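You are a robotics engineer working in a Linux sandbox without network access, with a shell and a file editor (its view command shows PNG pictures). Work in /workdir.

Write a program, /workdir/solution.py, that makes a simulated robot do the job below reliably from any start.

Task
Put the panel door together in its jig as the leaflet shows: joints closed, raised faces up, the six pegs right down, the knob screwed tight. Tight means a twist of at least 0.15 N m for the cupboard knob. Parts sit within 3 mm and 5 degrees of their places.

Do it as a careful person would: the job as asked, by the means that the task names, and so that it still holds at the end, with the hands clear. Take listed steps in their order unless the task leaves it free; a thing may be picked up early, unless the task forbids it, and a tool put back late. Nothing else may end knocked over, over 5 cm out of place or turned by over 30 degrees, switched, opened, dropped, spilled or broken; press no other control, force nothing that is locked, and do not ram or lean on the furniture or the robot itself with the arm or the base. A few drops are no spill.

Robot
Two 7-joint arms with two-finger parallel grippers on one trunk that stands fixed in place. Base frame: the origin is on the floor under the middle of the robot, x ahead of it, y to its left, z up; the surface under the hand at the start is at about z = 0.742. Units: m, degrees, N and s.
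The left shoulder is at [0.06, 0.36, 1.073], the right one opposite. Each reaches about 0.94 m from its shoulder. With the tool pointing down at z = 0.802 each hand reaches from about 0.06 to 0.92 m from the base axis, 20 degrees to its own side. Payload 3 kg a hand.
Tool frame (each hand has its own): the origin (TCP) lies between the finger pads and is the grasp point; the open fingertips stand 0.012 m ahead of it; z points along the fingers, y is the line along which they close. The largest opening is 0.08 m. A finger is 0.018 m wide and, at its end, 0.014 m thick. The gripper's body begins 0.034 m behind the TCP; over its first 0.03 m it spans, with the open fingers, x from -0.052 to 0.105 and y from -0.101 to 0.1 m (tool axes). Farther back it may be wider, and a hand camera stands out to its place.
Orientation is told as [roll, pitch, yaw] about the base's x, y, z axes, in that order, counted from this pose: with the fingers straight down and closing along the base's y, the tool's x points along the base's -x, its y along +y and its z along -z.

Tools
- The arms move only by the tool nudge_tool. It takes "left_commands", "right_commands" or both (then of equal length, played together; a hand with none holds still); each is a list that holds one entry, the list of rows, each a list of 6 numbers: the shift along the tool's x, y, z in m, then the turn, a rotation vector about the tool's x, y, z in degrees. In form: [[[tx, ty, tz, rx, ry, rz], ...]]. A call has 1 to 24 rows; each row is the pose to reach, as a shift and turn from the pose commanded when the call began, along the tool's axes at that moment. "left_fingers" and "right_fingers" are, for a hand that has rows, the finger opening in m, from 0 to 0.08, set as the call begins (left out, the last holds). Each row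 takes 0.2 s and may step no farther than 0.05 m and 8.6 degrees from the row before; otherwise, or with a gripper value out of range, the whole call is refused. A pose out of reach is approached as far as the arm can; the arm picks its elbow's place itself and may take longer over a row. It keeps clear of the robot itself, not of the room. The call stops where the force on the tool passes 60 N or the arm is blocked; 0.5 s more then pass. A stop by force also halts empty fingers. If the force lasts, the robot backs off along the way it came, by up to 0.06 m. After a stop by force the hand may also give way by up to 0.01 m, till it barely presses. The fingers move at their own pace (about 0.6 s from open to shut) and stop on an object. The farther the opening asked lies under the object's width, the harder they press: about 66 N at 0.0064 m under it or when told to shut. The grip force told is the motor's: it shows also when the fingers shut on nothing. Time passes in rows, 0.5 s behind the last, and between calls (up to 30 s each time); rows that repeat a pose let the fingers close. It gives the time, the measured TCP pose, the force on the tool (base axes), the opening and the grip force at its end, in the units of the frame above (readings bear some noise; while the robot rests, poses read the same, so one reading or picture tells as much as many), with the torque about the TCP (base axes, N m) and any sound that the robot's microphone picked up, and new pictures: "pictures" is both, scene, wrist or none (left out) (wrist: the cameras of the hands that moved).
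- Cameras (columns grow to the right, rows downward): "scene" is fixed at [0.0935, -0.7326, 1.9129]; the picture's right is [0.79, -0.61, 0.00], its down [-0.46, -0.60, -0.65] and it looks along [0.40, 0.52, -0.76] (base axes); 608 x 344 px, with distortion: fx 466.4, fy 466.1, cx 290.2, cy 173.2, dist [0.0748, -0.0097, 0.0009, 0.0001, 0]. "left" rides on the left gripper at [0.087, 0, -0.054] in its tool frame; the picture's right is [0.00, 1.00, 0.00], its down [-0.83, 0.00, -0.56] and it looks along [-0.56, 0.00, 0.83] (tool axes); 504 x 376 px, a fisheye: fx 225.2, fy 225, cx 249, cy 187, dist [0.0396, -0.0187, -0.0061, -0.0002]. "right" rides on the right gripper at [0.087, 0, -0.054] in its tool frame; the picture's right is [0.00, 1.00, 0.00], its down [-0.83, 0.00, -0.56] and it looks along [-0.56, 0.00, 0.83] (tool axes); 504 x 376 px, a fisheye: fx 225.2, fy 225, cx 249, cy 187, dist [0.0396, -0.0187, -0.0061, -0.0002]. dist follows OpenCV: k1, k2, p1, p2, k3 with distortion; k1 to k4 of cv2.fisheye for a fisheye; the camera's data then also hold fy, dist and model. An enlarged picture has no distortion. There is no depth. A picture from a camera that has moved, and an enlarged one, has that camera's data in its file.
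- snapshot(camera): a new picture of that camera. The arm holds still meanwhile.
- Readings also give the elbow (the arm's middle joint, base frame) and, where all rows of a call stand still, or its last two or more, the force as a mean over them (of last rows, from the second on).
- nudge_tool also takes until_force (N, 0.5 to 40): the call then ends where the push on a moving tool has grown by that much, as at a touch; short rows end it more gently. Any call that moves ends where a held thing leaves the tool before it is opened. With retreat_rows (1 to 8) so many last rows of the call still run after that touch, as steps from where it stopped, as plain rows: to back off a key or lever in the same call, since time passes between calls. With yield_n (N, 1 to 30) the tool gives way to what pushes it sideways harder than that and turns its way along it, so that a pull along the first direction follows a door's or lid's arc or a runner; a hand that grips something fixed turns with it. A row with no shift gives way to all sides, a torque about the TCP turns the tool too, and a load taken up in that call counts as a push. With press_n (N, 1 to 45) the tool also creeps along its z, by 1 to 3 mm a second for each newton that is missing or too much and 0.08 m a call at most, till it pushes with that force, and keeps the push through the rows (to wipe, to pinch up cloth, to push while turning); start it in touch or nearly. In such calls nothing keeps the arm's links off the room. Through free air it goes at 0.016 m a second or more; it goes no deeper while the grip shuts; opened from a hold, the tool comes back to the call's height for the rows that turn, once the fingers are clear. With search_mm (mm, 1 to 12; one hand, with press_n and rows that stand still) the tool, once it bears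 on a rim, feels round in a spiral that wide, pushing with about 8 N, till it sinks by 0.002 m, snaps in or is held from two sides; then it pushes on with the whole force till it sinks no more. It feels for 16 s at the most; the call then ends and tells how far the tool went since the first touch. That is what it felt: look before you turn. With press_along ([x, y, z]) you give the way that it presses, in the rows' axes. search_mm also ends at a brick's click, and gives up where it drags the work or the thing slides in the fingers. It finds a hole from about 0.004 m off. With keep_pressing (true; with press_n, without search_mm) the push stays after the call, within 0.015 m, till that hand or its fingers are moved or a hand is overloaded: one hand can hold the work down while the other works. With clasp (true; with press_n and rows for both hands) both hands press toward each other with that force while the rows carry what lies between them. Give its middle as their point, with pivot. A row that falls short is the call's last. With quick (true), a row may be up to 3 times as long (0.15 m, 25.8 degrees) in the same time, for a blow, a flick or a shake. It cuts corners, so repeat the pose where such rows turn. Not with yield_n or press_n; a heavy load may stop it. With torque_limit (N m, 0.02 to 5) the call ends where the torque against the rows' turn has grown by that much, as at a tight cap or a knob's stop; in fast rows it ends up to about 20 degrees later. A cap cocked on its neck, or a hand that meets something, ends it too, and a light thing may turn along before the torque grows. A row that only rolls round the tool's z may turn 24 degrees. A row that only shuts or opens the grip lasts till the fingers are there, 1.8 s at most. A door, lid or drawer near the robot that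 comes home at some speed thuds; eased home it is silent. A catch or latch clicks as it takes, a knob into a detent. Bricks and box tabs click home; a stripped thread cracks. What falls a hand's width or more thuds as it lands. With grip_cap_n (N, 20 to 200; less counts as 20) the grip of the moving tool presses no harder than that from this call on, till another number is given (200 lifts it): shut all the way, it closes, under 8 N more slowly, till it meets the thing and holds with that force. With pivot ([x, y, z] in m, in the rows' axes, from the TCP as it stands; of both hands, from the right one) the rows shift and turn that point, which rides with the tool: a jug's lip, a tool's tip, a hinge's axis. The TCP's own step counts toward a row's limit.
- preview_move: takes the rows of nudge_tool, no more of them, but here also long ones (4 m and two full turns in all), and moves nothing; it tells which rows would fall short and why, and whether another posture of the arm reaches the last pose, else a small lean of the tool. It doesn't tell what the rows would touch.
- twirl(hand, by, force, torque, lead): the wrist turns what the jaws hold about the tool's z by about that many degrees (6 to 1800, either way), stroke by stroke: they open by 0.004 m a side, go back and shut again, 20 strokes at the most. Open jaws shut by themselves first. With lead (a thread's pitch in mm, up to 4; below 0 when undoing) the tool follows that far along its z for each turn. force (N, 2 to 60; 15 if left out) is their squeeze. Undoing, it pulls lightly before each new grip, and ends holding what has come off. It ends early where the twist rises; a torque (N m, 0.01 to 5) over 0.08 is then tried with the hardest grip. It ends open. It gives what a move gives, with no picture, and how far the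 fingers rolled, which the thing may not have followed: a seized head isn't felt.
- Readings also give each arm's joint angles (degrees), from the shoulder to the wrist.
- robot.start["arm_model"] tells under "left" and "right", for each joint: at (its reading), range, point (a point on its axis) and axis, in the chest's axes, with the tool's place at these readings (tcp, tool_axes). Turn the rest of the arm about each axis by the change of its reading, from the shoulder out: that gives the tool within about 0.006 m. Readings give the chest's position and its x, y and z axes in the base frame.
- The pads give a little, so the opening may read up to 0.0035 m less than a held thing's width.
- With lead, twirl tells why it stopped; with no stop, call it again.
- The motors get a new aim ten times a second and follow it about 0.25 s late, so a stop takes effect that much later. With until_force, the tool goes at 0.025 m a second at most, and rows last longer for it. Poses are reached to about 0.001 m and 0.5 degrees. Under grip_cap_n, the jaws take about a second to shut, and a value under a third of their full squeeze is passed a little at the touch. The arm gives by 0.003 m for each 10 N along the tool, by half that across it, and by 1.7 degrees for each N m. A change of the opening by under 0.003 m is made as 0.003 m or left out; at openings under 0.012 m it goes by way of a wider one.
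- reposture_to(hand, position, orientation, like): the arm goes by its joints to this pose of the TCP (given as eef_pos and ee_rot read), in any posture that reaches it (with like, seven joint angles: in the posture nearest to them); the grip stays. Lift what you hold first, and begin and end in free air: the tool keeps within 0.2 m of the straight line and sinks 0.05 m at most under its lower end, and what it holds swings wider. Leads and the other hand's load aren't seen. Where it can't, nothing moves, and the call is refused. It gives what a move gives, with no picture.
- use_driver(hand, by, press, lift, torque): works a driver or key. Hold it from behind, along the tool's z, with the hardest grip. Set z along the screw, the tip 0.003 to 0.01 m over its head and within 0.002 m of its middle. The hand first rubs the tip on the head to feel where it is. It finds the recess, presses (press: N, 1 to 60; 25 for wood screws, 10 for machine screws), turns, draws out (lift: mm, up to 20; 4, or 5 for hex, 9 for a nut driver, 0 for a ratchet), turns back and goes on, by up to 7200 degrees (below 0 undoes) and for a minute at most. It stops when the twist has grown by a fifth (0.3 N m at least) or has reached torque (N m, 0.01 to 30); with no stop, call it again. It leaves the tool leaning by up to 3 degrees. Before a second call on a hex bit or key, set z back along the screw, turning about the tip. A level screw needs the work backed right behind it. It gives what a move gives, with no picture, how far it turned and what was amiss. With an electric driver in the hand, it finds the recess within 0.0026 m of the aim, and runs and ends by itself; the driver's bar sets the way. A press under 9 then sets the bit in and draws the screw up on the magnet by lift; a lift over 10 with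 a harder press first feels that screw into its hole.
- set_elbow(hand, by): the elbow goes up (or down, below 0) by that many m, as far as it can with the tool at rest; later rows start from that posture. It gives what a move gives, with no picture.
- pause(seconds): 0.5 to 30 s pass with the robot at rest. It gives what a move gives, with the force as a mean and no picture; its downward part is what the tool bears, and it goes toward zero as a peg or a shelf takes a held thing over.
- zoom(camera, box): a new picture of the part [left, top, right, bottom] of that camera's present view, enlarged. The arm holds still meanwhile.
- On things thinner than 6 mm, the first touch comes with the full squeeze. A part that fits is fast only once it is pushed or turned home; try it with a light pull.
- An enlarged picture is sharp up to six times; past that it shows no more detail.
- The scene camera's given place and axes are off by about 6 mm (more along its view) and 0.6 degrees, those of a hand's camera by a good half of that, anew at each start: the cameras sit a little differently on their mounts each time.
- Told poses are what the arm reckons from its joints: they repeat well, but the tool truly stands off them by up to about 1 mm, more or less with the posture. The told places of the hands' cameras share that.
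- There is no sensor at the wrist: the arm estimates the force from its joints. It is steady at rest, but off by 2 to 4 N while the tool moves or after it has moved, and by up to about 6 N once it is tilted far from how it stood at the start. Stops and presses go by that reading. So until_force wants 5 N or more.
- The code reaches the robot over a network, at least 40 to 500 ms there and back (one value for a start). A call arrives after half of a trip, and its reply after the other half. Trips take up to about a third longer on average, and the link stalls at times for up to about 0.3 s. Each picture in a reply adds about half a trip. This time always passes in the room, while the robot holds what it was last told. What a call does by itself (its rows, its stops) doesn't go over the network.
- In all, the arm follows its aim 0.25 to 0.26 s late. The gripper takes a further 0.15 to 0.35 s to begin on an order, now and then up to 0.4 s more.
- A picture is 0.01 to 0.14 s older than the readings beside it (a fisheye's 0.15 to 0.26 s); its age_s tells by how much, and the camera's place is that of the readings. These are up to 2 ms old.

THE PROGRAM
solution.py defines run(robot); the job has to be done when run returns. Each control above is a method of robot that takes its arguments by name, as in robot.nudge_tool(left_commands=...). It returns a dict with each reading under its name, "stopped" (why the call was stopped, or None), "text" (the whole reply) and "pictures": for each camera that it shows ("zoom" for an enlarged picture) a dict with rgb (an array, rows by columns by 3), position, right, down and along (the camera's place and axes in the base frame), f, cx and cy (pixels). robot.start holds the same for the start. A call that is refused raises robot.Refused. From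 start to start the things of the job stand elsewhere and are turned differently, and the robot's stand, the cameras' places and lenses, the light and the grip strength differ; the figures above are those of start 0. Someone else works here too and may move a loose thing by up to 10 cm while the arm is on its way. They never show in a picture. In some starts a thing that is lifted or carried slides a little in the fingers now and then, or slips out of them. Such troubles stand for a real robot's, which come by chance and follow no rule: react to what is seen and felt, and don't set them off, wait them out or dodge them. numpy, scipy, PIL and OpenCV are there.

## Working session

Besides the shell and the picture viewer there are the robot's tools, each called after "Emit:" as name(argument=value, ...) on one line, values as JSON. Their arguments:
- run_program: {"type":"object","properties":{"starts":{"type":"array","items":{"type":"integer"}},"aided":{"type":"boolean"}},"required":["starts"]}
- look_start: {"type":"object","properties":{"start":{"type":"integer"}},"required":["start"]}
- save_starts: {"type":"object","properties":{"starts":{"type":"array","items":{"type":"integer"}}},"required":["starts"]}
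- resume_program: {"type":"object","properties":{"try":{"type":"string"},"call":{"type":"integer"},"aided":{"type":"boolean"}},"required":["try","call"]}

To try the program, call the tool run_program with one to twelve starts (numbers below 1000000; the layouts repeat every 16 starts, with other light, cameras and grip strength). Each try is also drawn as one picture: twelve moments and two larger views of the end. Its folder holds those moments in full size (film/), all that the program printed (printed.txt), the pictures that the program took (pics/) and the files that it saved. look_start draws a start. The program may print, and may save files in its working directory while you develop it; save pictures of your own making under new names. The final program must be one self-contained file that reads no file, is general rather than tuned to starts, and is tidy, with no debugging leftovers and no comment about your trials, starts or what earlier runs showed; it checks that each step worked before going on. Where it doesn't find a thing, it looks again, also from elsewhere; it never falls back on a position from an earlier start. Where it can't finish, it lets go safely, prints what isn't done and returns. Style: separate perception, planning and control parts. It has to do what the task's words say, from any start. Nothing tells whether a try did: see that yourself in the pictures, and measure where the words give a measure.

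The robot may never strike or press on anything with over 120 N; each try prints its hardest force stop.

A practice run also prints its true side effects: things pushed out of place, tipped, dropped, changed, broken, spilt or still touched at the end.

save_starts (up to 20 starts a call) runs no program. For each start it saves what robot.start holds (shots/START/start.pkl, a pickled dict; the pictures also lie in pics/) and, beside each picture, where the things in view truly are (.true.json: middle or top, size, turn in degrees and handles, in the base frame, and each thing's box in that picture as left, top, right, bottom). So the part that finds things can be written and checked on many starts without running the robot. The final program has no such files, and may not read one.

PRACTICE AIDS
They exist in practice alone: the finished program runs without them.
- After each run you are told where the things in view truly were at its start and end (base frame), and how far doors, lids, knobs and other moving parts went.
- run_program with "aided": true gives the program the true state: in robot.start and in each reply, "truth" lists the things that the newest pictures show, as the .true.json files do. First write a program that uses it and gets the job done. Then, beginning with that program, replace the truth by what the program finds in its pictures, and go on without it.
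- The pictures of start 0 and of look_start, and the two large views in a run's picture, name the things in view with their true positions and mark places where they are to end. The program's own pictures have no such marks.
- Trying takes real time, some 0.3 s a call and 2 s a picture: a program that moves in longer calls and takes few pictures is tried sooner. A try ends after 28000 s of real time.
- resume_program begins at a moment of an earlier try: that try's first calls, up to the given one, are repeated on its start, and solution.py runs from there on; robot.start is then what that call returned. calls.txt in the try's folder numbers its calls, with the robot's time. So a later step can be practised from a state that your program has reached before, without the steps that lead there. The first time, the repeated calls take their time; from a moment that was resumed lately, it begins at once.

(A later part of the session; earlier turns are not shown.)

Emit:
run_program(starts=[50,51,52,54,56,57,58,59,60,61,62,63])

```text
start 50: the program ran to its end; ended at 927 s after 556 calls; force stops 0; side effects: none; picture: runs/017_start50/film.png
truly, at the start (base frame, m): knob stile middle [0.523, 0.207, 0.77], turned -83.0 degrees; end rail middle [0.527, 0.659, 0.763], turned 58.0 degrees; lock rail middle [0.539, 0.504, 0.765], turned -90.0 degrees; end rail middle [0.635, 0.396, 0.765], turned 105.0 degrees; short raised panel middle [0.795, 0.01, 0.764], turned -83.0 degrees; short raised panel middle [0.69, 0.109, 0.764], turned 116.0 degrees; short muntin middle [0.647, 0.271, 0.765], turned -113.0 degrees; long raised panel middle [0.861, -0.08, 0.764], turned 21.0 degrees; long raised panel middle [0.721, -0.134, 0.764], turned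 -83.0 degrees; long muntin middle [0.694, -0.037, 0.765], turned -166.0 degrees; drawbore peg middle [0.705, 0.576, 0.777], turned -83.0 degrees; drawbore peg middle [0.71, 0.534, 0.777], turned -83.0 degrees; drawbore peg middle [0.74, 0.46, 0.775], turned -107.0 degrees; drawbore peg middle [0.737, 0.668, 0.775], turned 130.0 degrees; drawbore peg middle [0.752, 0.539, 0.777], turned -83.0 degrees; drawbore peg middle [0.757, 0.498, 0.777], turned -83.0 degrees
truly, at the end (base frame, m): knob stile middle [0.636, 0.23, 0.77], turned -85.0 degrees; end rail middle [0.725, 0.105, 0.765], turned 93.0 degrees; lock rail middle [0.711, 0.254, 0.765], turned -87.0 degrees; end rail middle [0.702, 0.364, 0.765], turned -87.0 degrees; short raised panel middle [0.743, 0.313, 0.764], turned -85.0 degrees; short raised panel middle [0.672, 0.309, 0.764], turned 94.0 degrees; short muntin middle [0.708, 0.311, 0.765], turned -86.0 degrees; long raised panel middle [0.684, 0.176, 0.764], turned 94.0 degrees; long raised panel middle [0.755, 0.18, 0.764], turned -85.0 degrees; long muntin middle [0.72, 0.178, 0.765], turned -85.0 degrees; drawbore peg middle [0.637, 0.25, 0.775], turned -75.0 degrees; drawbore peg middle [0.65, 0.101, 0.775], turned -74.0 degrees; drawbore peg middle [0.799, 0.109, 0.775], turned -142.0 degrees; drawbore peg middle [0.627, 0.359, 0.775], turned 128.0 degrees; drawbore peg middle [0.776, 0.368, 0.775], turned -74.0 degrees; drawbore peg middle [0.786, 0.258, 0.775], turned -74.0 degrees
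Stopped because the left arm did not get where it should: out of reach. Not fitted: 1 x knob
The hands may not be clear: the left arm did not get where it should: out of reach.
fitted 16 calls 556 sim 927 real 1419

start 51: the program ran to its end; ended at 1980 s after 1144 calls; force stops 0; side effects: none; picture: runs/017_start51/film.png
truly, at the start (base frame, m): knob stile middle [0.564, 0.082, 0.766], turned -91.0 degrees; end rail middle [0.663, 0.407, 0.761], turned 67.0 degrees; lock rail middle [0.618, 0.292, 0.761], turned -85.0 degrees; end rail middle [0.736, 0.11, 0.761], turned 150.0 degrees; short raised panel middle [0.806, -0.151, 0.76], turned -91.0 degrees; short raised panel middle [0.665, -0.161, 0.76], turned 148.0 degrees; short muntin middle [0.75, -0.045, 0.761], turned 177.0 degrees; long raised panel middle [0.859, -0.351, 0.76], turned 130.0 degrees; long raised panel middle [0.714, -0.283, 0.76], turned -91.0 degrees; long muntin middle [0.572, -0.212, 0.761], turned -79.0 degrees; drawbore peg middle [0.769, 0.427, 0.771], turned 11.0 degrees; drawbore peg middle [0.794, 0.38, 0.773], turned -91.0 degrees; drawbore peg middle [0.793, 0.338, 0.773], turned -91.0 degrees; drawbore peg middle [0.816, 0.468, 0.771], turned -35.0 degrees; drawbore peg middle [0.871, 0.364, 0.771], turned 102.0 degrees; drawbore peg middle [0.835, 0.338, 0.773], turned -91.0 degrees
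truly, at the end (base frame, m): knob stile middle [0.677, 0.076, 0.766], turned -92.0 degrees; end rail middle [0.75, -0.054, 0.761], turned 90.0 degrees; lock rail middle [0.754, 0.096, 0.761], turned -90.0 degrees; end rail middle [0.757, 0.206, 0.761], turned -90.0 degrees; short raised panel middle [0.721, 0.153, 0.76], turned -91.0 degrees; short raised panel middle [0.793, 0.153, 0.76], turned 89.0 degrees; short muntin middle [0.757, 0.153, 0.761], turned -91.0 degrees; long raised panel middle [0.718, 0.019, 0.76], turned 89.0 degrees; long raised panel middle [0.789, 0.019, 0.76], turned -91.0 degrees; long muntin middle [0.754, 0.019, 0.761], turned -91.0 degrees; drawbore peg middle [0.679, 0.096, 0.771], turned 10.0 degrees; drawbore peg middle [0.675, -0.054, 0.771], turned -80.0 degrees; drawbore peg middle [0.828, 0.096, 0.771], turned -103.0 degrees; drawbore peg middle [0.682, 0.206, 0.771], turned -35.0 degrees; drawbore peg middle [0.831, 0.206, 0.771], turned 100.0 degrees; drawbore peg middle [0.825, -0.054, 0.771], turned -124.0 degrees
Stopped because no knob is in sight. Not fitted: 1 x knob
fitted 16 calls 1144 sim 1980 real 2710

start 52: the program ran to its end; ended at 2336 s after 1095 calls; force stops 0; side effects: none; picture: runs/017_start52/film.png
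truly, at the start (base frame, m): knob stile middle [0.405, 0.166, 0.768], turned -84.0 degrees; end rail middle [0.521, 0.604, 0.763], turned 76.0 degrees; lock rail middle [0.458, 0.402, 0.763], turned 98.0 degrees; end rail middle [0.53, 0.262, 0.763], turned 167.0 degrees; short raised panel middle [0.676, -0.033, 0.762], turned -84.0 degrees; short raised panel middle [0.609, -0.119, 0.762], turned -90.0 degrees; short muntin middle [0.491, 0.083, 0.763], turned 34.0 degrees; long raised panel middle [0.691, -0.166, 0.762], turned -84.0 degrees; long raised panel middle [0.605, -0.27, 0.76], turned -68.0 degrees; long muntin middle [0.445, -0.174, 0.763], turned -74.0 degrees; drawbore peg middle [0.589, 0.534, 0.775], turned -84.0 degrees; drawbore peg middle [0.594, 0.492, 0.775], turned -84.0 degrees; drawbore peg middle [0.595, 0.332, 0.773], turned 69.0 degrees; drawbore peg middle [0.631, 0.538, 0.775], turned -84.0 degrees; drawbore peg middle [0.636, 0.497, 0.775], turned -84.0 degrees; drawbore peg middle [0.65, 0.382, 0.773], turned -87.0 degrees
truly, at the end (base frame, m): knob stile middle [0.517, 0.182, 0.768], turned -85.0 degrees; end rail middle [0.604, 0.059, 0.763], turned 95.0 degrees; lock rail middle [0.592, 0.209, 0.763], turned 95.0 degrees; end rail middle [0.583, 0.318, 0.763], turned -85.0 degrees; short raised panel middle [0.625, 0.268, 0.762], turned -85.0 degrees; short raised panel middle [0.554, 0.262, 0.762], turned -85.0 degrees; short muntin middle [0.589, 0.265, 0.763], turned 95.0 degrees; long raised panel middle [0.636, 0.135, 0.762], turned -85.0 degrees; long raised panel middle [0.565, 0.129, 0.762], turned -85.0 degrees; long muntin middle [0.6, 0.132, 0.763], turned -85.0 degrees; drawbore peg middle [0.517, 0.202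, 0.773], turned -74.0 degrees; drawbore peg middle [0.53, 0.053, 0.773], turned -74.0 degrees; drawbore peg middle [0.666, 0.215, 0.773], turned 83.0 degrees; drawbore peg middle [0.508, 0.312, 0.773], turned -73.0 degrees; drawbore peg middle [0.657, 0.324, 0.773], turned -74.0 degrees; drawbore peg middle [0.679, 0.065, 0.773], turned -74.0 degrees
Stopped because no knob is in sight. Not fitted: 1 x knob
fitted 16 calls 1095 sim 2336 real 3397

start 54: the program ran to its end; ended at 977 s after 581 calls; force stops 2, the hardest at 60 N; side effects: none; picture: runs/017_start54/film.png
truly, at the start (base frame, m): knob stile middle [0.385, 0.073, 0.758], turned 95.0 degrees; end rail middle [0.479, 0.559, 0.753], turned -83.0 degrees; lock rail middle [0.476, 0.483, 0.753], turned 88.0 degrees; end rail middle [0.429, 0.365, 0.753], turned -91.0 degrees; short raised panel middle [0.643, -0.092, 0.752], turned -87.0 degrees; short raised panel middle [0.542, -0.099, 0.752], turned -114.0 degrees; short muntin middle [0.521, 0.038, 0.753], turned 80.0 degrees; long raised panel middle [0.698, -0.212, 0.752], turned 23.0 degrees; long raised panel middle [0.543, -0.279, 0.752], turned -107.0 degrees; long muntin middle [0.424, -0.238, 0.753], turned -87.0 degrees; drawbore peg middle [0.593, 0.479, 0.765], turned -87.0 degrees; drawbore peg middle [0.595, 0.437, 0.765], turned -87.0 degrees; drawbore peg middle [0.578, 0.371, 0.763], turned -91.0 degrees; drawbore peg middle [0.615, 0.581, 0.751], turned -99.0 degrees; drawbore peg middle [0.637, 0.439, 0.765], turned -87.0 degrees; drawbore peg middle [0.639, 0.397, 0.765], turned -87.0 degrees
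truly, at the end (base frame, m): knob stile middle [0.501, 0.127, 0.758], turned -88.0 degrees; end rail middle [0.582, 0.002, 0.753], turned 94.0 degrees; lock rail middle [0.577, 0.151, 0.753], turned 94.0 degrees; end rail middle [0.573, 0.261, 0.753], turned -86.0 degrees; short raised panel middle [0.541, 0.206, 0.752], turned -87.0 degrees; short raised panel middle [0.612, 0.211, 0.752], turned -87.0 degrees; short muntin middle [0.577, 0.208, 0.753], turned 93.0 degrees; long raised panel middle [0.545, 0.072, 0.752], turned 93.0 degrees; long raised panel middle [0.617, 0.077, 0.752], turned -88.0 degrees; long muntin middle [0.581, 0.074, 0.753], turned -87.0 degrees; drawbore peg middle [0.502, 0.147, 0.763], turned -76.0 degrees; drawbore peg middle [0.508, -0.003, 0.763], turned -76.0 degrees; drawbore peg middle [0.657, 0.006, 0.763], turned -99.0 degrees; drawbore peg middle [0.499, 0.257, 0.763], turned -99.0 degrees; drawbore peg middle [0.648, 0.266, 0.763], turned -76.0 degrees; drawbore peg middle [0.651, 0.156, 0.763], turned -76.0 degrees
Stopped because the left arm did not get where it should: out of reach. Not fitted: 1 x knob
The hands may not be clear: the left arm did not get where it should: out of reach.
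fitted 16 calls 581 sim 977 real 1502

start 56: the program ran to its end; ended at 981 s after 554 calls; force stops 0; side effects: none; picture: runs/017_start56/film.png
truly, at the start (base frame, m): knob stile middle [0.508, 0.058, 0.773], turned -96.0 degrees; end rail middle [0.463, 0.498, 0.768], turned -25.0 degrees; lock rail middle [0.53, 0.374, 0.768], turned -87.0 degrees; end rail middle [0.641, 0.164, 0.768], turned 24.0 degrees; short raised panel middle [0.709, -0.146, 0.767], turned -87.0 degrees; short raised panel middle [0.614, -0.171, 0.767], turned -176.0 degrees; short muntin middle [0.616, 0.021, 0.768], turned 31.0 degrees; long raised panel middle [0.719, -0.303, 0.767], turned 100.0 degrees; long raised panel middle [0.635, -0.36, 0.767], turned -92.0 degrees; long muntin middle [0.498, -0.324, 0.768], turned 123.0 degrees; drawbore peg middle [0.66, 0.425, 0.78], turned -87.0 degrees; drawbore peg middle [0.662, 0.383, 0.78], turned -87.0 degrees; drawbore peg middle [0.664, 0.341, 0.78], turned -87.0 degrees; drawbore peg middle [0.693, 0.518, 0.778], turned 37.0 degrees; drawbore peg middle [0.704, 0.385, 0.78], turned -87.0 degrees; drawbore peg middle [0.706, 0.343, 0.78], turned -87.0 degrees
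truly, at the end (base frame, m): knob stile middle [0.564, 0.073, 0.773], turned -88.0 degrees; end rail middle [0.645, -0.052, 0.768], turned 94.0 degrees; lock rail middle [0.64, 0.098, 0.768], turned -86.0 degrees; end rail middle [0.636, 0.207, 0.768], turned -87.0 degrees; short raised panel middle [0.604, 0.153, 0.767], turned -87.0 degrees; short raised panel middle [0.675, 0.157, 0.767], turned -88.0 degrees; short muntin middle [0.639, 0.155, 0.768], turned -88.0 degrees; long raised panel middle [0.679, 0.023, 0.767], turned 92.0 degrees; long raised panel middle [0.608, 0.019, 0.767], turned -88.0 degrees; long muntin middle [0.644, 0.021, 0.768], turned 92.0 degrees; drawbore peg middle [0.566, 0.093, 0.778], turned -77.0 degrees; drawbore peg middle [0.571, -0.057, 0.778], turned -98.0 degrees; drawbore peg middle [0.714, 0.102, 0.778], turned -99.0 degrees; drawbore peg middle [0.561, 0.203, 0.778], turned 36.0 degrees; drawbore peg middle [0.71, 0.212, 0.778], turned -76.0 degrees; drawbore peg middle [0.72, -0.048, 0.778], turned -76.0 degrees
The door is together.
fitted 17 calls 554 sim 981 real 1529

start 57: the program ran to its end; ended at 979 s after 518 calls; force stops 0; side effects: none; picture: runs/017_start57/film.png
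truly, at the start (base frame, m): knob stile middle [0.535, -0.022, 0.768], turned 136.0 degrees; end rail middle [0.539, 0.391, 0.763], turned 80.0 degrees; lock rail middle [0.531, 0.278, 0.763], turned -91.0 degrees; end rail middle [0.572, 0.171, 0.763], turned 110.0 degrees; short raised panel middle [0.68, -0.252, 0.762], turned -91.0 degrees; short raised panel middle [0.59, -0.251, 0.762], turned -91.0 degrees; short muntin middle [0.469, -0.321, 0.763], turned -7.0 degrees; long raised panel middle [0.738, -0.427, 0.762], turned 48.0 degrees; long raised panel middle [0.588, -0.385, 0.762], turned -91.0 degrees; long muntin middle [0.447, -0.464, 0.762], turned -132.0 degrees; drawbore peg middle [0.657, 0.363, 0.773], turned 81.0 degrees; drawbore peg middle [0.663, 0.28, 0.775], turned -91.0 degrees; drawbore peg middle [0.663, 0.238, 0.775], turned -91.0 degrees; drawbore peg middle [0.725, 0.38, 0.773], turned 37.0 degrees; drawbore peg middle [0.705, 0.279, 0.775], turned -91.0 degrees; drawbore peg middle [0.705, 0.237, 0.775], turned -91.0 degrees
truly, at the end (base frame, m): knob stile middle [0.55, -0.022, 0.768], turned -92.0 degrees; end rail middle [0.622, -0.153, 0.763], turned 89.0 degrees; lock rail middle [0.628, -0.003, 0.763], turned -91.0 degrees; end rail middle [0.631, 0.107, 0.763], turned -91.0 degrees; short raised panel middle [0.594, 0.054, 0.762], turned -91.0 degrees; short raised panel middle [0.665, 0.053, 0.762], turned -91.0 degrees; short muntin middle [0.63, 0.054, 0.763], turned 89.0 degrees; long raised panel middle [0.59, -0.08, 0.762], turned 89.0 degrees; long raised panel middle [0.661, -0.081, 0.762], turned -91.0 degrees; long muntin middle [0.626, -0.08, 0.763], turned -91.0 degrees; drawbore peg middle [0.553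, -0.003, 0.773], turned 77.0 degrees; drawbore peg middle [0.548, -0.152, 0.773], turned -102.0 degrees; drawbore peg middle [0.702, -0.004, 0.773], turned -103.0 degrees; drawbore peg middle [0.557, 0.107, 0.773], turned 32.0 degrees; drawbore peg middle [0.706, 0.106, 0.773], turned -103.0 degrees; drawbore peg middle [0.697, -0.154, 0.773], turned -103.0 degrees
The door is together.
fitted 17 calls 518 sim 979 real 1546

start 58: the program ran to its end; ended at 1244 s after 552 calls; force stops 2, the hardest at 60 N; side effects: none; picture: runs/017_start58/film.png
truly, at the start (base frame, m): knob stile middle [0.483, 0.052, 0.761], turned -91.0 degrees; end rail middle [0.674, 0.486, 0.756], turned 67.0 degrees; lock rail middle [0.561, 0.294, 0.756], turned -97.0 degrees; end rail middle [0.566, 0.149, 0.756], turned -167.0 degrees; short raised panel middle [0.726, -0.18, 0.755], turned -91.0 degrees; short raised panel middle [0.647, -0.186, 0.755], turned 79.0 degrees; short muntin middle [0.556, -0.139, 0.756], turned 86.0 degrees; long raised panel middle [0.769, -0.386, 0.755], turned -121.0 degrees; long raised panel middle [0.634, -0.313, 0.755], turned -91.0 degrees; long muntin middle [0.47, -0.348, 0.756], turned 75.0 degrees; drawbore peg middle [0.713, 0.393, 0.768], turned -91.0 degrees; drawbore peg middle [0.712, 0.351, 0.768], turned -91.0 degrees; drawbore peg middle [0.701, 0.272, 0.766], turned -112.0 degrees; drawbore peg middle [0.785, 0.386, 0.766], turned 51.0 degrees; drawbore peg middle [0.754, 0.35, 0.768], turned -91.0 degrees; drawbore peg middle [0.753, 0.308, 0.768], turned -91.0 degrees
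truly, at the end (base frame, m): knob stile middle [0.599, 0.051, 0.761], turned -92.0 degrees; end rail middle [0.671, -0.081, 0.756], turned 88.0 degrees; lock rail middle [0.677, 0.069, 0.756], turned -91.0 degrees; end rail middle [0.681, 0.179, 0.756], turned -92.0 degrees; short raised panel middle [0.643, 0.127, 0.755], turned -93.0 degrees; short raised panel middle [0.714, 0.125, 0.755], turned 88.0 degrees; short muntin middle [0.678, 0.126, 0.756], turned 87.0 degrees; long raised panel middle [0.639, -0.007, 0.755], turned -91.0 degrees; long raised panel middle [0.71, -0.008, 0.755], turned -91.0 degrees; long muntin middle [0.674, -0.007, 0.756], turned 89.0 degrees; drawbore peg middle [0.602, 0.071, 0.766], turned -81.0 degrees; drawbore peg middle [0.597, -0.079, 0.766], turned -103.0 degrees; drawbore peg middle [0.745, -0.083, 0.766], turned -126.0 degrees; drawbore peg middle [0.606, 0.181, 0.766], turned 53.0 degrees; drawbore peg middle [0.755, 0.177, 0.766], turned -103.0 degrees; drawbore peg middle [0.751, 0.067, 0.766], turned -103.0 degrees
The door is together.
fitted 17 calls 552 sim 1244 real 1597

start 59: the program ran to its end; ended at 2626 s after 1516 calls; force stops 0; side effects: none; picture: runs/017_start59/film.png
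truly, at the start (base frame, m): knob stile middle [0.494, 0.107, 0.761], turned -96.0 degrees; end rail middle [0.576, 0.474, 0.756], turned 159.0 degrees; lock rail middle [0.775, 0.516, 0.756], turned -95.0 degrees; end rail middle [0.62, 0.243, 0.756], turned -155.0 degrees; short raised panel middle [0.714, -0.146, 0.755], turned -96.0 degrees; short raised panel middle [0.628, -0.055, 0.755], turned 26.0 degrees; short muntin middle [0.615, 0.04, 0.756], turned 5.0 degrees; long raised panel middle [0.763, -0.243, 0.755], turned 175.0 degrees; long raised panel middle [0.61, -0.27, 0.755], turned -96.0 degrees; long muntin middle [0.504, -0.194, 0.756], turned 171.0 degrees; drawbore peg middle [0.754, 0.426, 0.768], turned -96.0 degrees; drawbore peg middle [0.749, 0.384, 0.768], turned -96.0 degrees; drawbore peg middle [0.717, 0.238, 0.766], turned 91.0 degrees; drawbore peg middle [0.796, 0.421, 0.768], turned -96.0 degrees; drawbore peg middle [0.791, 0.379, 0.768], turned -96.0 degrees; drawbore peg middle [0.787, 0.338, 0.768], turned -96.0 degrees
truly, at the end (base frame, m): knob stile middle [0.615, 0.095, 0.761], turned -97.0 degrees; end rail middle [0.676, -0.043, 0.756], turned 84.0 degrees; lock rail middle [0.693, 0.106, 0.756], turned -97.0 degrees; end rail middle [0.705, 0.216, 0.756], turned -97.0 degrees; short raised panel middle [0.665, 0.166, 0.755], turned -97.0 degrees; short raised panel middle [0.735, 0.158, 0.755], turned 83.0 degrees; short muntin middle [0.7, 0.162, 0.756], turned -97.0 degrees; long raised panel middle [0.649, 0.034, 0.755], turned -97.0 degrees; long raised panel middle [0.72, 0.026, 0.755], turned -97.0 degrees; long muntin middle [0.684, 0.03, 0.756], turned 83.0 degrees; drawbore peg middle [0.602, -0.034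, 0.766], turned -106.0 degrees; drawbore peg middle [0.779, 0.207, 0.766], turned -107.0 degrees; drawbore peg middle [0.735, -0.038, 0.771], turned 12.0 degrees; drawbore peg middle [0.619, 0.115, 0.766], turned -108.0 degrees; drawbore peg middle [0.766, 0.098, 0.766], turned -101.0 degrees; drawbore peg middle [0.749, -0.051, 0.767], turned 6.0 degrees
stopped early
fitted 15 calls 1516 sim 2626 real 3685

start 60: the program ran to its end; ended at 1079 s after 596 calls; force stops 0; side effects: none; picture: runs/017_start60/film.png
truly, at the start (base frame, m): knob stile middle [0.505, -0.002, 0.768], turned -95.0 degrees; end rail middle [0.705, 0.536, 0.76], turned -80.0 degrees; lock rail middle [0.617, 0.389, 0.763], turned -93.0 degrees; end rail middle [0.598, 0.297, 0.763], turned -80.0 degrees; short raised panel middle [0.772, -0.151, 0.762], turned -82.0 degrees; short raised panel middle [0.65, -0.126, 0.762], turned 122.0 degrees; short muntin middle [0.667, 0.15, 0.763], turned -151.0 degrees; long raised panel middle [0.771, -0.371, 0.759], turned -170.0 degrees; long raised panel middle [0.719, -0.248, 0.762], turned 0.0 degrees; long muntin middle [0.67, -0.008, 0.763], turned 7.0 degrees; drawbore peg middle [0.751, 0.428, 0.775], turned -93.0 degrees; drawbore peg middle [0.749, 0.386, 0.775], turned -93.0 degrees; drawbore peg middle [0.72, 0.266, 0.773], turned 102.0 degrees; drawbore peg middle [0.79, 0.451, 0.773], turned -164.0 degrees; drawbore peg middle [0.791, 0.384, 0.775], turned -93.0 degrees; drawbore peg middle [0.789, 0.342, 0.775], turned -93.0 degrees
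truly, at the end (base frame, m): knob stile middle [0.625, 0.091, 0.768], turned -94.0 degrees; end rail middle [0.692, -0.043, 0.763], turned 87.0 degrees; lock rail middle [0.703, 0.106, 0.763], turned -94.0 degrees; end rail middle [0.712, 0.216, 0.763], turned -94.0 degrees; short raised panel middle [0.673, 0.164, 0.762], turned -94.0 degrees; short raised panel middle [0.744, 0.16, 0.762], turned 86.0 degrees; short muntin middle [0.708, 0.162, 0.763], turned -93.0 degrees; long raised panel middle [0.663, 0.031, 0.762], turned -94.0 degrees; long raised panel middle [0.735, 0.027, 0.762], turned 86.0 degrees; long muntin middle [0.699, 0.029, 0.763], turned 86.0 degrees; drawbore peg middle [0.629, 0.11, 0.774], turned -105.0 degrees; drawbore peg middle [0.617, -0.039, 0.774], turned -105.0 degrees; drawbore peg middle [0.766, -0.048, 0.773], turned 97.0 degrees; drawbore peg middle [0.637, 0.22, 0.773], turned -173.0 degrees; drawbore peg middle [0.786, 0.211, 0.773], turned -105.0 degrees; drawbore peg middle [0.778, 0.101, 0.773], turned -105.0 degrees
The door is together.
fitted 17 calls 596 sim 1079 real 1670

start 61: the program ran to its end; ended at 2102 s after 1178 calls; force stops 0; side effects: none; picture: runs/017_start61/film.png
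truly, at the start (base frame, m): knob stile middle [0.478, 0.061, 0.774], turned -93.0 degrees; end rail middle [0.773, 0.517, 0.765], turned 90.0 degrees; lock rail middle [0.589, 0.395, 0.769], turned 180.0 degrees; end rail middle [0.665, -0.028, 0.769], turned 11.0 degrees; short raised panel middle [0.713, -0.179, 0.768], turned -93.0 degrees; short raised panel middle [0.623, -0.174, 0.768], turned -93.0 degrees; short muntin middle [0.549, 0.031, 0.769], turned 66.0 degrees; long raised panel middle [0.757, -0.316, 0.768], turned 130.0 degrees; long raised panel middle [0.607, -0.358, 0.768], turned 69.0 degrees; long muntin middle [0.502, -0.316, 0.769], turned 78.0 degrees; drawbore peg middle [0.719, 0.395, 0.781], turned -93.0 degrees; drawbore peg middle [0.717, 0.353, 0.781], turned -93.0 degrees; drawbore peg middle [0.734, 0.275, 0.779], turned -69.0 degrees; drawbore peg middle [0.766, 0.438, 0.779], turned 38.0 degrees; drawbore peg middle [0.759, 0.35, 0.781], turned -93.0 degrees; drawbore peg middle [0.757, 0.309, 0.781], turned -93.0 degrees
truly, at the end (base frame, m): knob stile middle [0.591, 0.055, 0.774], turned -94.0 degrees; end rail middle [0.676, 0.181, 0.769], turned -93.0 degrees; lock rail middle [0.669, 0.071, 0.769], turned -93.0 degrees; end rail middle [0.659, -0.078, 0.769], turned 87.0 degrees; short raised panel middle [0.639, 0.13, 0.768], turned -93.0 degrees; short raised panel middle [0.71, 0.126, 0.768], turned -94.0 degrees; short muntin middle [0.674, 0.128, 0.769], turned 86.0 degrees; long raised panel middle [0.63, -0.004, 0.768], turned 86.0 degrees; long raised panel middle [0.701, -0.008, 0.768], turned 86.0 degrees; long muntin middle [0.666, -0.006, 0.769], turned 86.0 degrees; drawbore peg middle [0.594, 0.075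, 0.779], turned -105.0 degrees; drawbore peg middle [0.585, -0.074, 0.779], turned -105.0 degrees; drawbore peg middle [0.734, -0.082, 0.779], turned -82.0 degrees; drawbore peg middle [0.601, 0.185, 0.779], turned 30.0 degrees; drawbore peg middle [0.75, 0.177, 0.779], turned -105.0 degrees; drawbore peg middle [0.743, 0.067, 0.779], turned -105.0 degrees
Stopped because no knob is in sight. Not fitted: 1 x knob
fitted 16 calls 1178 sim 2102 real 2870

start 62: the program ran to its end; ended at 944 s after 511 calls; force stops 0; side effects: none; picture: runs/017_start62/film.png
truly, at the start (base frame, m): knob stile middle [0.398, 0.117, 0.773], turned -97.0 degrees; end rail middle [0.468, 0.397, 0.768], turned 4.0 degrees; lock rail middle [0.572, 0.534, 0.768], turned -91.0 degrees; end rail middle [0.558, 0.236, 0.768], turned -91.0 degrees; short raised panel middle [0.617, -0.138, 0.767], turned -97.0 degrees; short raised panel middle [0.544, -0.015, 0.767], turned -61.0 degrees; short muntin middle [0.499, -0.136, 0.768], turned 106.0 degrees; long raised panel middle [0.602, -0.271, 0.767], turned -97.0 degrees; long raised panel middle [0.512, -0.261, 0.767], turned -97.0 degrees; long muntin middle [0.374, -0.169, 0.768], turned -109.0 degrees; drawbore peg middle [0.628, 0.447, 0.778], turned 61.0 degrees; drawbore peg middle [0.656, 0.392, 0.78], turned -97.0 degrees; drawbore peg middle [0.612, 0.341, 0.778], turned 71.0 degrees; drawbore peg middle [0.717, 0.499, 0.778], turned -78.0 degrees; drawbore peg middle [0.698, 0.387, 0.78], turned -97.0 degrees; drawbore peg middle [0.693, 0.346, 0.78], turned -97.0 degrees
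truly, at the end (base frame, m): knob stile middle [0.512, 0.108, 0.773], turned -98.0 degrees; end rail middle [0.57, -0.031, 0.768], turned 81.0 degrees; lock rail middle [0.591, 0.117, 0.768], turned -99.0 degrees; end rail middle [0.607, 0.226, 0.768], turned -99.0 degrees; short raised panel middle [0.636, 0.168, 0.767], turned -98.0 degrees; short raised panel middle [0.566, 0.178, 0.767], turned -99.0 degrees; short muntin middle [0.601, 0.173, 0.768], turned 82.0 degrees; long raised panel middle [0.547, 0.046, 0.767], turned -98.0 degrees; long raised panel middle [0.617, 0.035, 0.767], turned -98.0 degrees; long muntin middle [0.582, 0.041, 0.768], turned -98.0 degrees; drawbore peg middle [0.517, 0.128, 0.778], turned 47.0 degrees; drawbore peg middle [0.496, -0.02, 0.778], turned -110.0 degrees; drawbore peg middle [0.644, -0.043, 0.778], turned 71.0 degrees; drawbore peg middle [0.533, 0.237, 0.778], turned -88.0 degrees; drawbore peg middle [0.681, 0.215, 0.778], turned -110.0 degrees; drawbore peg middle [0.665, 0.106, 0.778], turned -109.0 degrees
Stopped because the left arm did not get where it should: out of reach. Not fitted: 1 x knob
The hands may not be clear: the left arm did not get where it should: out of reach.
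fitted 16 calls 511 sim 944 real 1429

start 63: the program ran to its end; ended at 1252 s after 538 calls; force stops 0; side effects: none; picture: runs/017_start63/film.png
truly, at the start (base frame, m): knob stile middle [0.498, 0.094, 0.765], turned -86.0 degrees; end rail middle [0.559, 0.179, 0.76], turned -4.0 degrees; lock rail middle [0.479, 0.513, 0.76], turned 162.0 degrees; end rail middle [0.633, 0.349, 0.76], turned -8.0 degrees; short raised panel middle [0.761, -0.115, 0.759], turned -86.0 degrees; short raised panel middle [0.666, -0.092, 0.759], turned -33.0 degrees; short muntin middle [0.518, -0.185, 0.76], turned -177.0 degrees; long raised panel middle [0.841, -0.267, 0.759], turned 127.0 degrees; long raised panel middle [0.681, -0.256, 0.759], turned -86.0 degrees; long muntin middle [0.606, -0.296, 0.76], turned -87.0 degrees; drawbore peg middle [0.696, 0.454, 0.772], turned -86.0 degrees; drawbore peg middle [0.699, 0.413, 0.772], turned -86.0 degrees; drawbore peg middle [0.712, 0.334, 0.77], turned 127.0 degrees; drawbore peg middle [0.746, 0.538, 0.77], turned -135.0 degrees; drawbore peg middle [0.831, 0.42, 0.743], turned 92.0 degrees; drawbore peg middle [0.744, 0.374, 0.772], turned -86.0 degrees
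truly, at the end (base frame, m): knob stile middle [0.618, 0.099, 0.765], turned -86.0 degrees; end rail middle [0.685, 0.236, 0.76], turned -84.0 degrees; lock rail middle [0.693, 0.127, 0.76], turned 96.0 degrees; end rail middle [0.704, -0.023, 0.76], turned 96.0 degrees; short raised panel middle [0.653, 0.18, 0.759], turned -84.0 degrees; short raised panel middle [0.724, 0.187, 0.759], turned 95.0 degrees; short muntin middle [0.689, 0.183, 0.76], turned -85.0 degrees; long raised panel middle [0.663, 0.046, 0.759], turned 95.0 degrees; long raised panel middle [0.734, 0.054, 0.759], turned -85.0 degrees; long muntin middle [0.698, 0.05, 0.76], turned -85.0 degrees; drawbore peg middle [0.63, -0.03, 0.77], turned -52.0 degrees; drawbore peg middle [0.759, 0.244, 0.77], turned -74.0 degrees; drawbore peg middle [0.778, -0.016, 0.77], turned 128.0 degrees; drawbore peg middle [0.619, 0.119, 0.77], turned -118.0 degrees; drawbore peg middle [0.611, 0.229, 0.77], turned -141.0 degrees; drawbore peg middle [0.767, 0.134, 0.77], turned -75.0 degrees
The door is together.
fitted 17 calls 538 sim 1252 real 1732
```

```bash
cd /workdir; for s in 50 62; do echo == $s; sed -n '/START_KNOB/,$p' runs/017_start$s/log.txt | head -16 | cut -c1-330; done
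```

```text
== 50
[494 740s] START_KNOB knob@[-125.5 -198.4    0. ] yaw -0.0 tilt 0 s0.79 ->(-136,-45)
[494 740s]    plan ('left', [0.0, 0.0, 21.0], 'lean', 0, 'open', 42, 'goal', [-135.9, -44.8, 26.7])
[497 743s]    refit knob@[-124.6 -198.     0. ] yaw -0.0 tilt 0 s0.88 moved [0.8 0.4 0. ] [ 0.  0. -0.]
[499 746s]    feel False left [-0.1  0.2 -0.1] F [ 0.4 -1.6  1.3]
[504 751s]    in hand knob [ 0.4 -0.   0.6] [0. 0. 0.] 0.87 width 26.4
[506 754s]    feel True left [ 0.2  0.1 -6.3] F [ 0.7 -1.   0.6]
[507 764s]     nudge_tool left  {'press_n': 8, 'search_mm': 4} F [-2.6 -8.7  8.9] the left tool went since the first touch: [-0.0082, 0.0047, 0.0]
[507 764s]    went [-8.   4.3 -0.1] [-0.   0.1 -0.7]
[508 807s]     twirl left None {'hand': 'left', 'by': 720, 'lead': 1.0, 'torque': 0.24} F [ 0.1 -0.9  0.4] fingers rolled: 720.0 | strokes: 5
[508 807s]    joints [26.0, 34.0, -9.0, 114.0, 10.0, 32.0, 17.0] -> [-13.0, 39.0, 30.0, 113.0, -33.0, 36.0, -135.0] [-1.9  2.9 -1.8] [   1.1   -0.2 -179.7]
[514 816s]    refit knob stile@[-139.9    7.3    0. ] yaw -1.6 tilt 0 s0.67 moved [-5.6  7.6  0. ] [ 0.   0.  -1.7]
[514 816s]    knob height 4.3
[514 816s] TIGHTEN_KNOB knob@[-142.9  -37.2   24.3] yaw -1.6 tilt 0 s0.88 ->(-136,-45)
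[517 819s]    refit knob@[-142.9  -36.8   24.3] yaw -1.6 tilt 0 s0.78 moved [-0.   0.4  0. ] [0. 0. 0.]
[519 822s]    feel False left [-0.4  0.3 -0.7] F [-0.4 -1.1  1. ]
[520 822s]    feel False left [-0.1 -0.5  0.1] F [-0.2 -2.1  1.3]
== 62
[450 741s] START_KNOB knob@[-255.2 -192.9    0. ] yaw 6.6 tilt 0 s0.80 ->(-136,-45)
[450 741s]    plan ('left', [0.0, 0.0, 21.0], 'lean', 0, 'open', 42, 'goal', [-136.6, -44.6, 26.7])
[453 746s]    refit knob@[-255.6 -192.8    0. ] yaw 6.6 tilt 0 s0.81 moved [-0.5  0.1  0. ] [0. 0. 0.]
[455 749s]    feel False left [ 1.3 -0.  -0.4] F [1.1 0.7 0.3]
[460 755s]    in hand knob [-0.2  0.3  0.8] [0. 0. 0.] 0.91 width 26.4
[460 755s]    refit knob stile@[-133.9   -0.1    0. ] yaw -0.2 tilt 0 s0.86 moved [ 0.8 -0.5  0. ] [ 0.   0.  -0.3]
[462 758s]    feel True left [-0.1  0.4 -6. ] F [ 1.7  3.4 -0.3]
[463 768s]     nudge_tool left  {'press_n': 8, 'search_mm': 4} F [ 1.3 -3.4  5.8] the left tool went since the first touch: [-0.0081, 0.0062, -0.0001]
[463 768s]    went [-8.3  6.3  0. ] [-0.1 -0.4 -0.2]
[464 821s]     twirl left None {'hand': 'left', 'by': 720, 'lead': 1.0, 'torque': 0.24} F [ 1.9  0.7 -0.3] fingers rolled: 720.0 | strokes: 6
[464 821s]    joints [10.0, 27.0, 21.0, 130.0, -21.0, 26.0, -78.0] -> [5.0, 28.0, 27.0, 128.0, -27.0, 29.0, -75.0] [ 0.4  0.4 -1.9] [ 0.9  0.6 -1. ]
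[469 829s]    refit knob stile@[-141.9    5.7    0. ] yaw -1.6 tilt 0 s0.77 moved [-8.   5.8  0. ] [ 0.   0.  -1.4]
[469 829s]    knob height 4.0
[469 829s] TIGHTEN_KNOB knob@[-144.9  -39.4   24. ] yaw -1.6 tilt 0 s0.81 ->(-136,-45)
[472 832s]    refit knob@[-144.4  -39.4   24. ] yaw -1.6 tilt 0 s0.85 moved [ 0.5 -0.   0. ] [0. 0. 0.]
[474 835s]    feel False left [ 0.1 -0.5  0.1] F [ 1.3  1.5 -1. ]
```

```bash
cd /workdir && for s in 51 52 61; do echo == $s; grep -E "knob@|the knob |no knob|\['knob'" runs/017_start$s/log.txt | head -9 | cut -c1-150; done
```

```text
== 51
[87 101s]    found knob@[-203.4 -140.1    0. ] yaw 1.2 tilt 0 s0.85 
[149 221s] PARK knob@[-203.4 -140.1    0. ] yaw 1.2 tilt 0 s0.85
[149 221s] MOVE knob@[-203.4 -140.1    0. ] yaw 1.2 tilt 0 s0.85
[152 224s]    refit knob@[-204.3 -140.1    0. ] yaw 1.2 tilt 0 s0.89 moved [-0.9  0.1  0. ] [ 0.  0. -0.]
[510 782s] START_KNOB knob@[ -14. -330.    0.] yaw -0.0 tilt 0 s0.89 ->(-136,-45)
[514 791s]    refit knob@[ -12.8 -330.1    0. ] yaw -0.0 tilt 0 s0.90 moved [ 1.2 -0.1  0. ] [ 0.  0. -0.]
[530 872s] SETBACK the knob is not on its screw
[531 873s] FIND AGAIN ['knob']
[618 1009s] SETBACK no knob is in sight
== 52
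[81 129s]    found knob@[-272.2 -237.1    0. ] yaw -6.4 tilt 0 s0.78 
[458 844s] START_KNOB knob@[-272.2 -237.1    0. ] yaw -6.4 tilt 0 s0.78 ->(-136,-45)
[461 848s]    refit knob@[-272.3 -237.3    0. ] yaw -6.4 tilt 0 s0.86 moved [-0.  -0.2  0. ] [ 0.  0. -0.]
[478 927s] SETBACK the knob is not on its screw
[479 930s] FIND AGAIN ['knob']
[566 1098s] SETBACK no knob is in sight
[567 1131s] FIND AGAIN ['knob']
[653 1296s] SETBACK no knob is in sight
[654 1329s] FIND AGAIN ['knob']
== 61
[84 109s]    found knob@[-246.9 -262.5    0. ] yaw 2.6 tilt 0 s0.78 
[102 166s]    refit knob@[-243.9 -262.1    0. ] yaw 2.6 tilt 0 s0.73 moved [3.  0.4 0. ] [ 0.  0. -0.]
[537 851s] START_KNOB knob@[-243.9 -262.1    0. ] yaw 2.6 tilt 0 s0.73 ->(-136,-45)
[542 861s]    refit knob@[-246.3 -264.     0. ] yaw 2.6 tilt 0 s0.83 moved [-2.4 -1.8  0. ] [0. 0. 0.]
[558 945s] SETBACK the knob is not on its screw
[559 946s] FIND AGAIN ['knob']
[648 1086s] SETBACK no knob is in sight
[649 1113s] FIND AGAIN ['knob']
[736 1246s] SETBACK no knob is in sight
```

```bash
cd /workdir && ls && wc -l src/*.py && ls runs | tail -20
```

```text
base0.py
build.py
camlib.py
collect.py
crop.py
data
dev.py
ed.py
meas.py
mont.py
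o1.txt
o2.txt
off.py
par.sh
pics
runs
rv.py
shots
show.py
sim.py
sim2.py
sim3.py
solution.py
src
src_v1
src_v2
start0
t1.py
t10.py
t11.py
t12.py
t13.py
t14.py
t15.py
t16.py
t17.py
t18.py
t19.py
t2.py
t20.py
t21.py
t22.py
t23.py
t24.py
t25.py
t3.py
t30.py
t31.py
t32.py
t4.py
t5.py
t6.py
t7.py
t8.py
t9.py
x1.py
   396 src/a_model.py
   183 src/b_fit.py
   286 src/c_find.py
   173 src/d_bench.py
   392 src/e_plan.py
   214 src/f_control.py
   493 src/g_job.py
  2137 total
016_start34
016_start37
016_start38
016_start39
016_start43
016_start44
016_start45
016_start47
017_start50
017_start51
017_start52
017_start54
017_start56
017_start57
017_start58
017_start59
017_start60
017_start61
017_start62
017_start63
```

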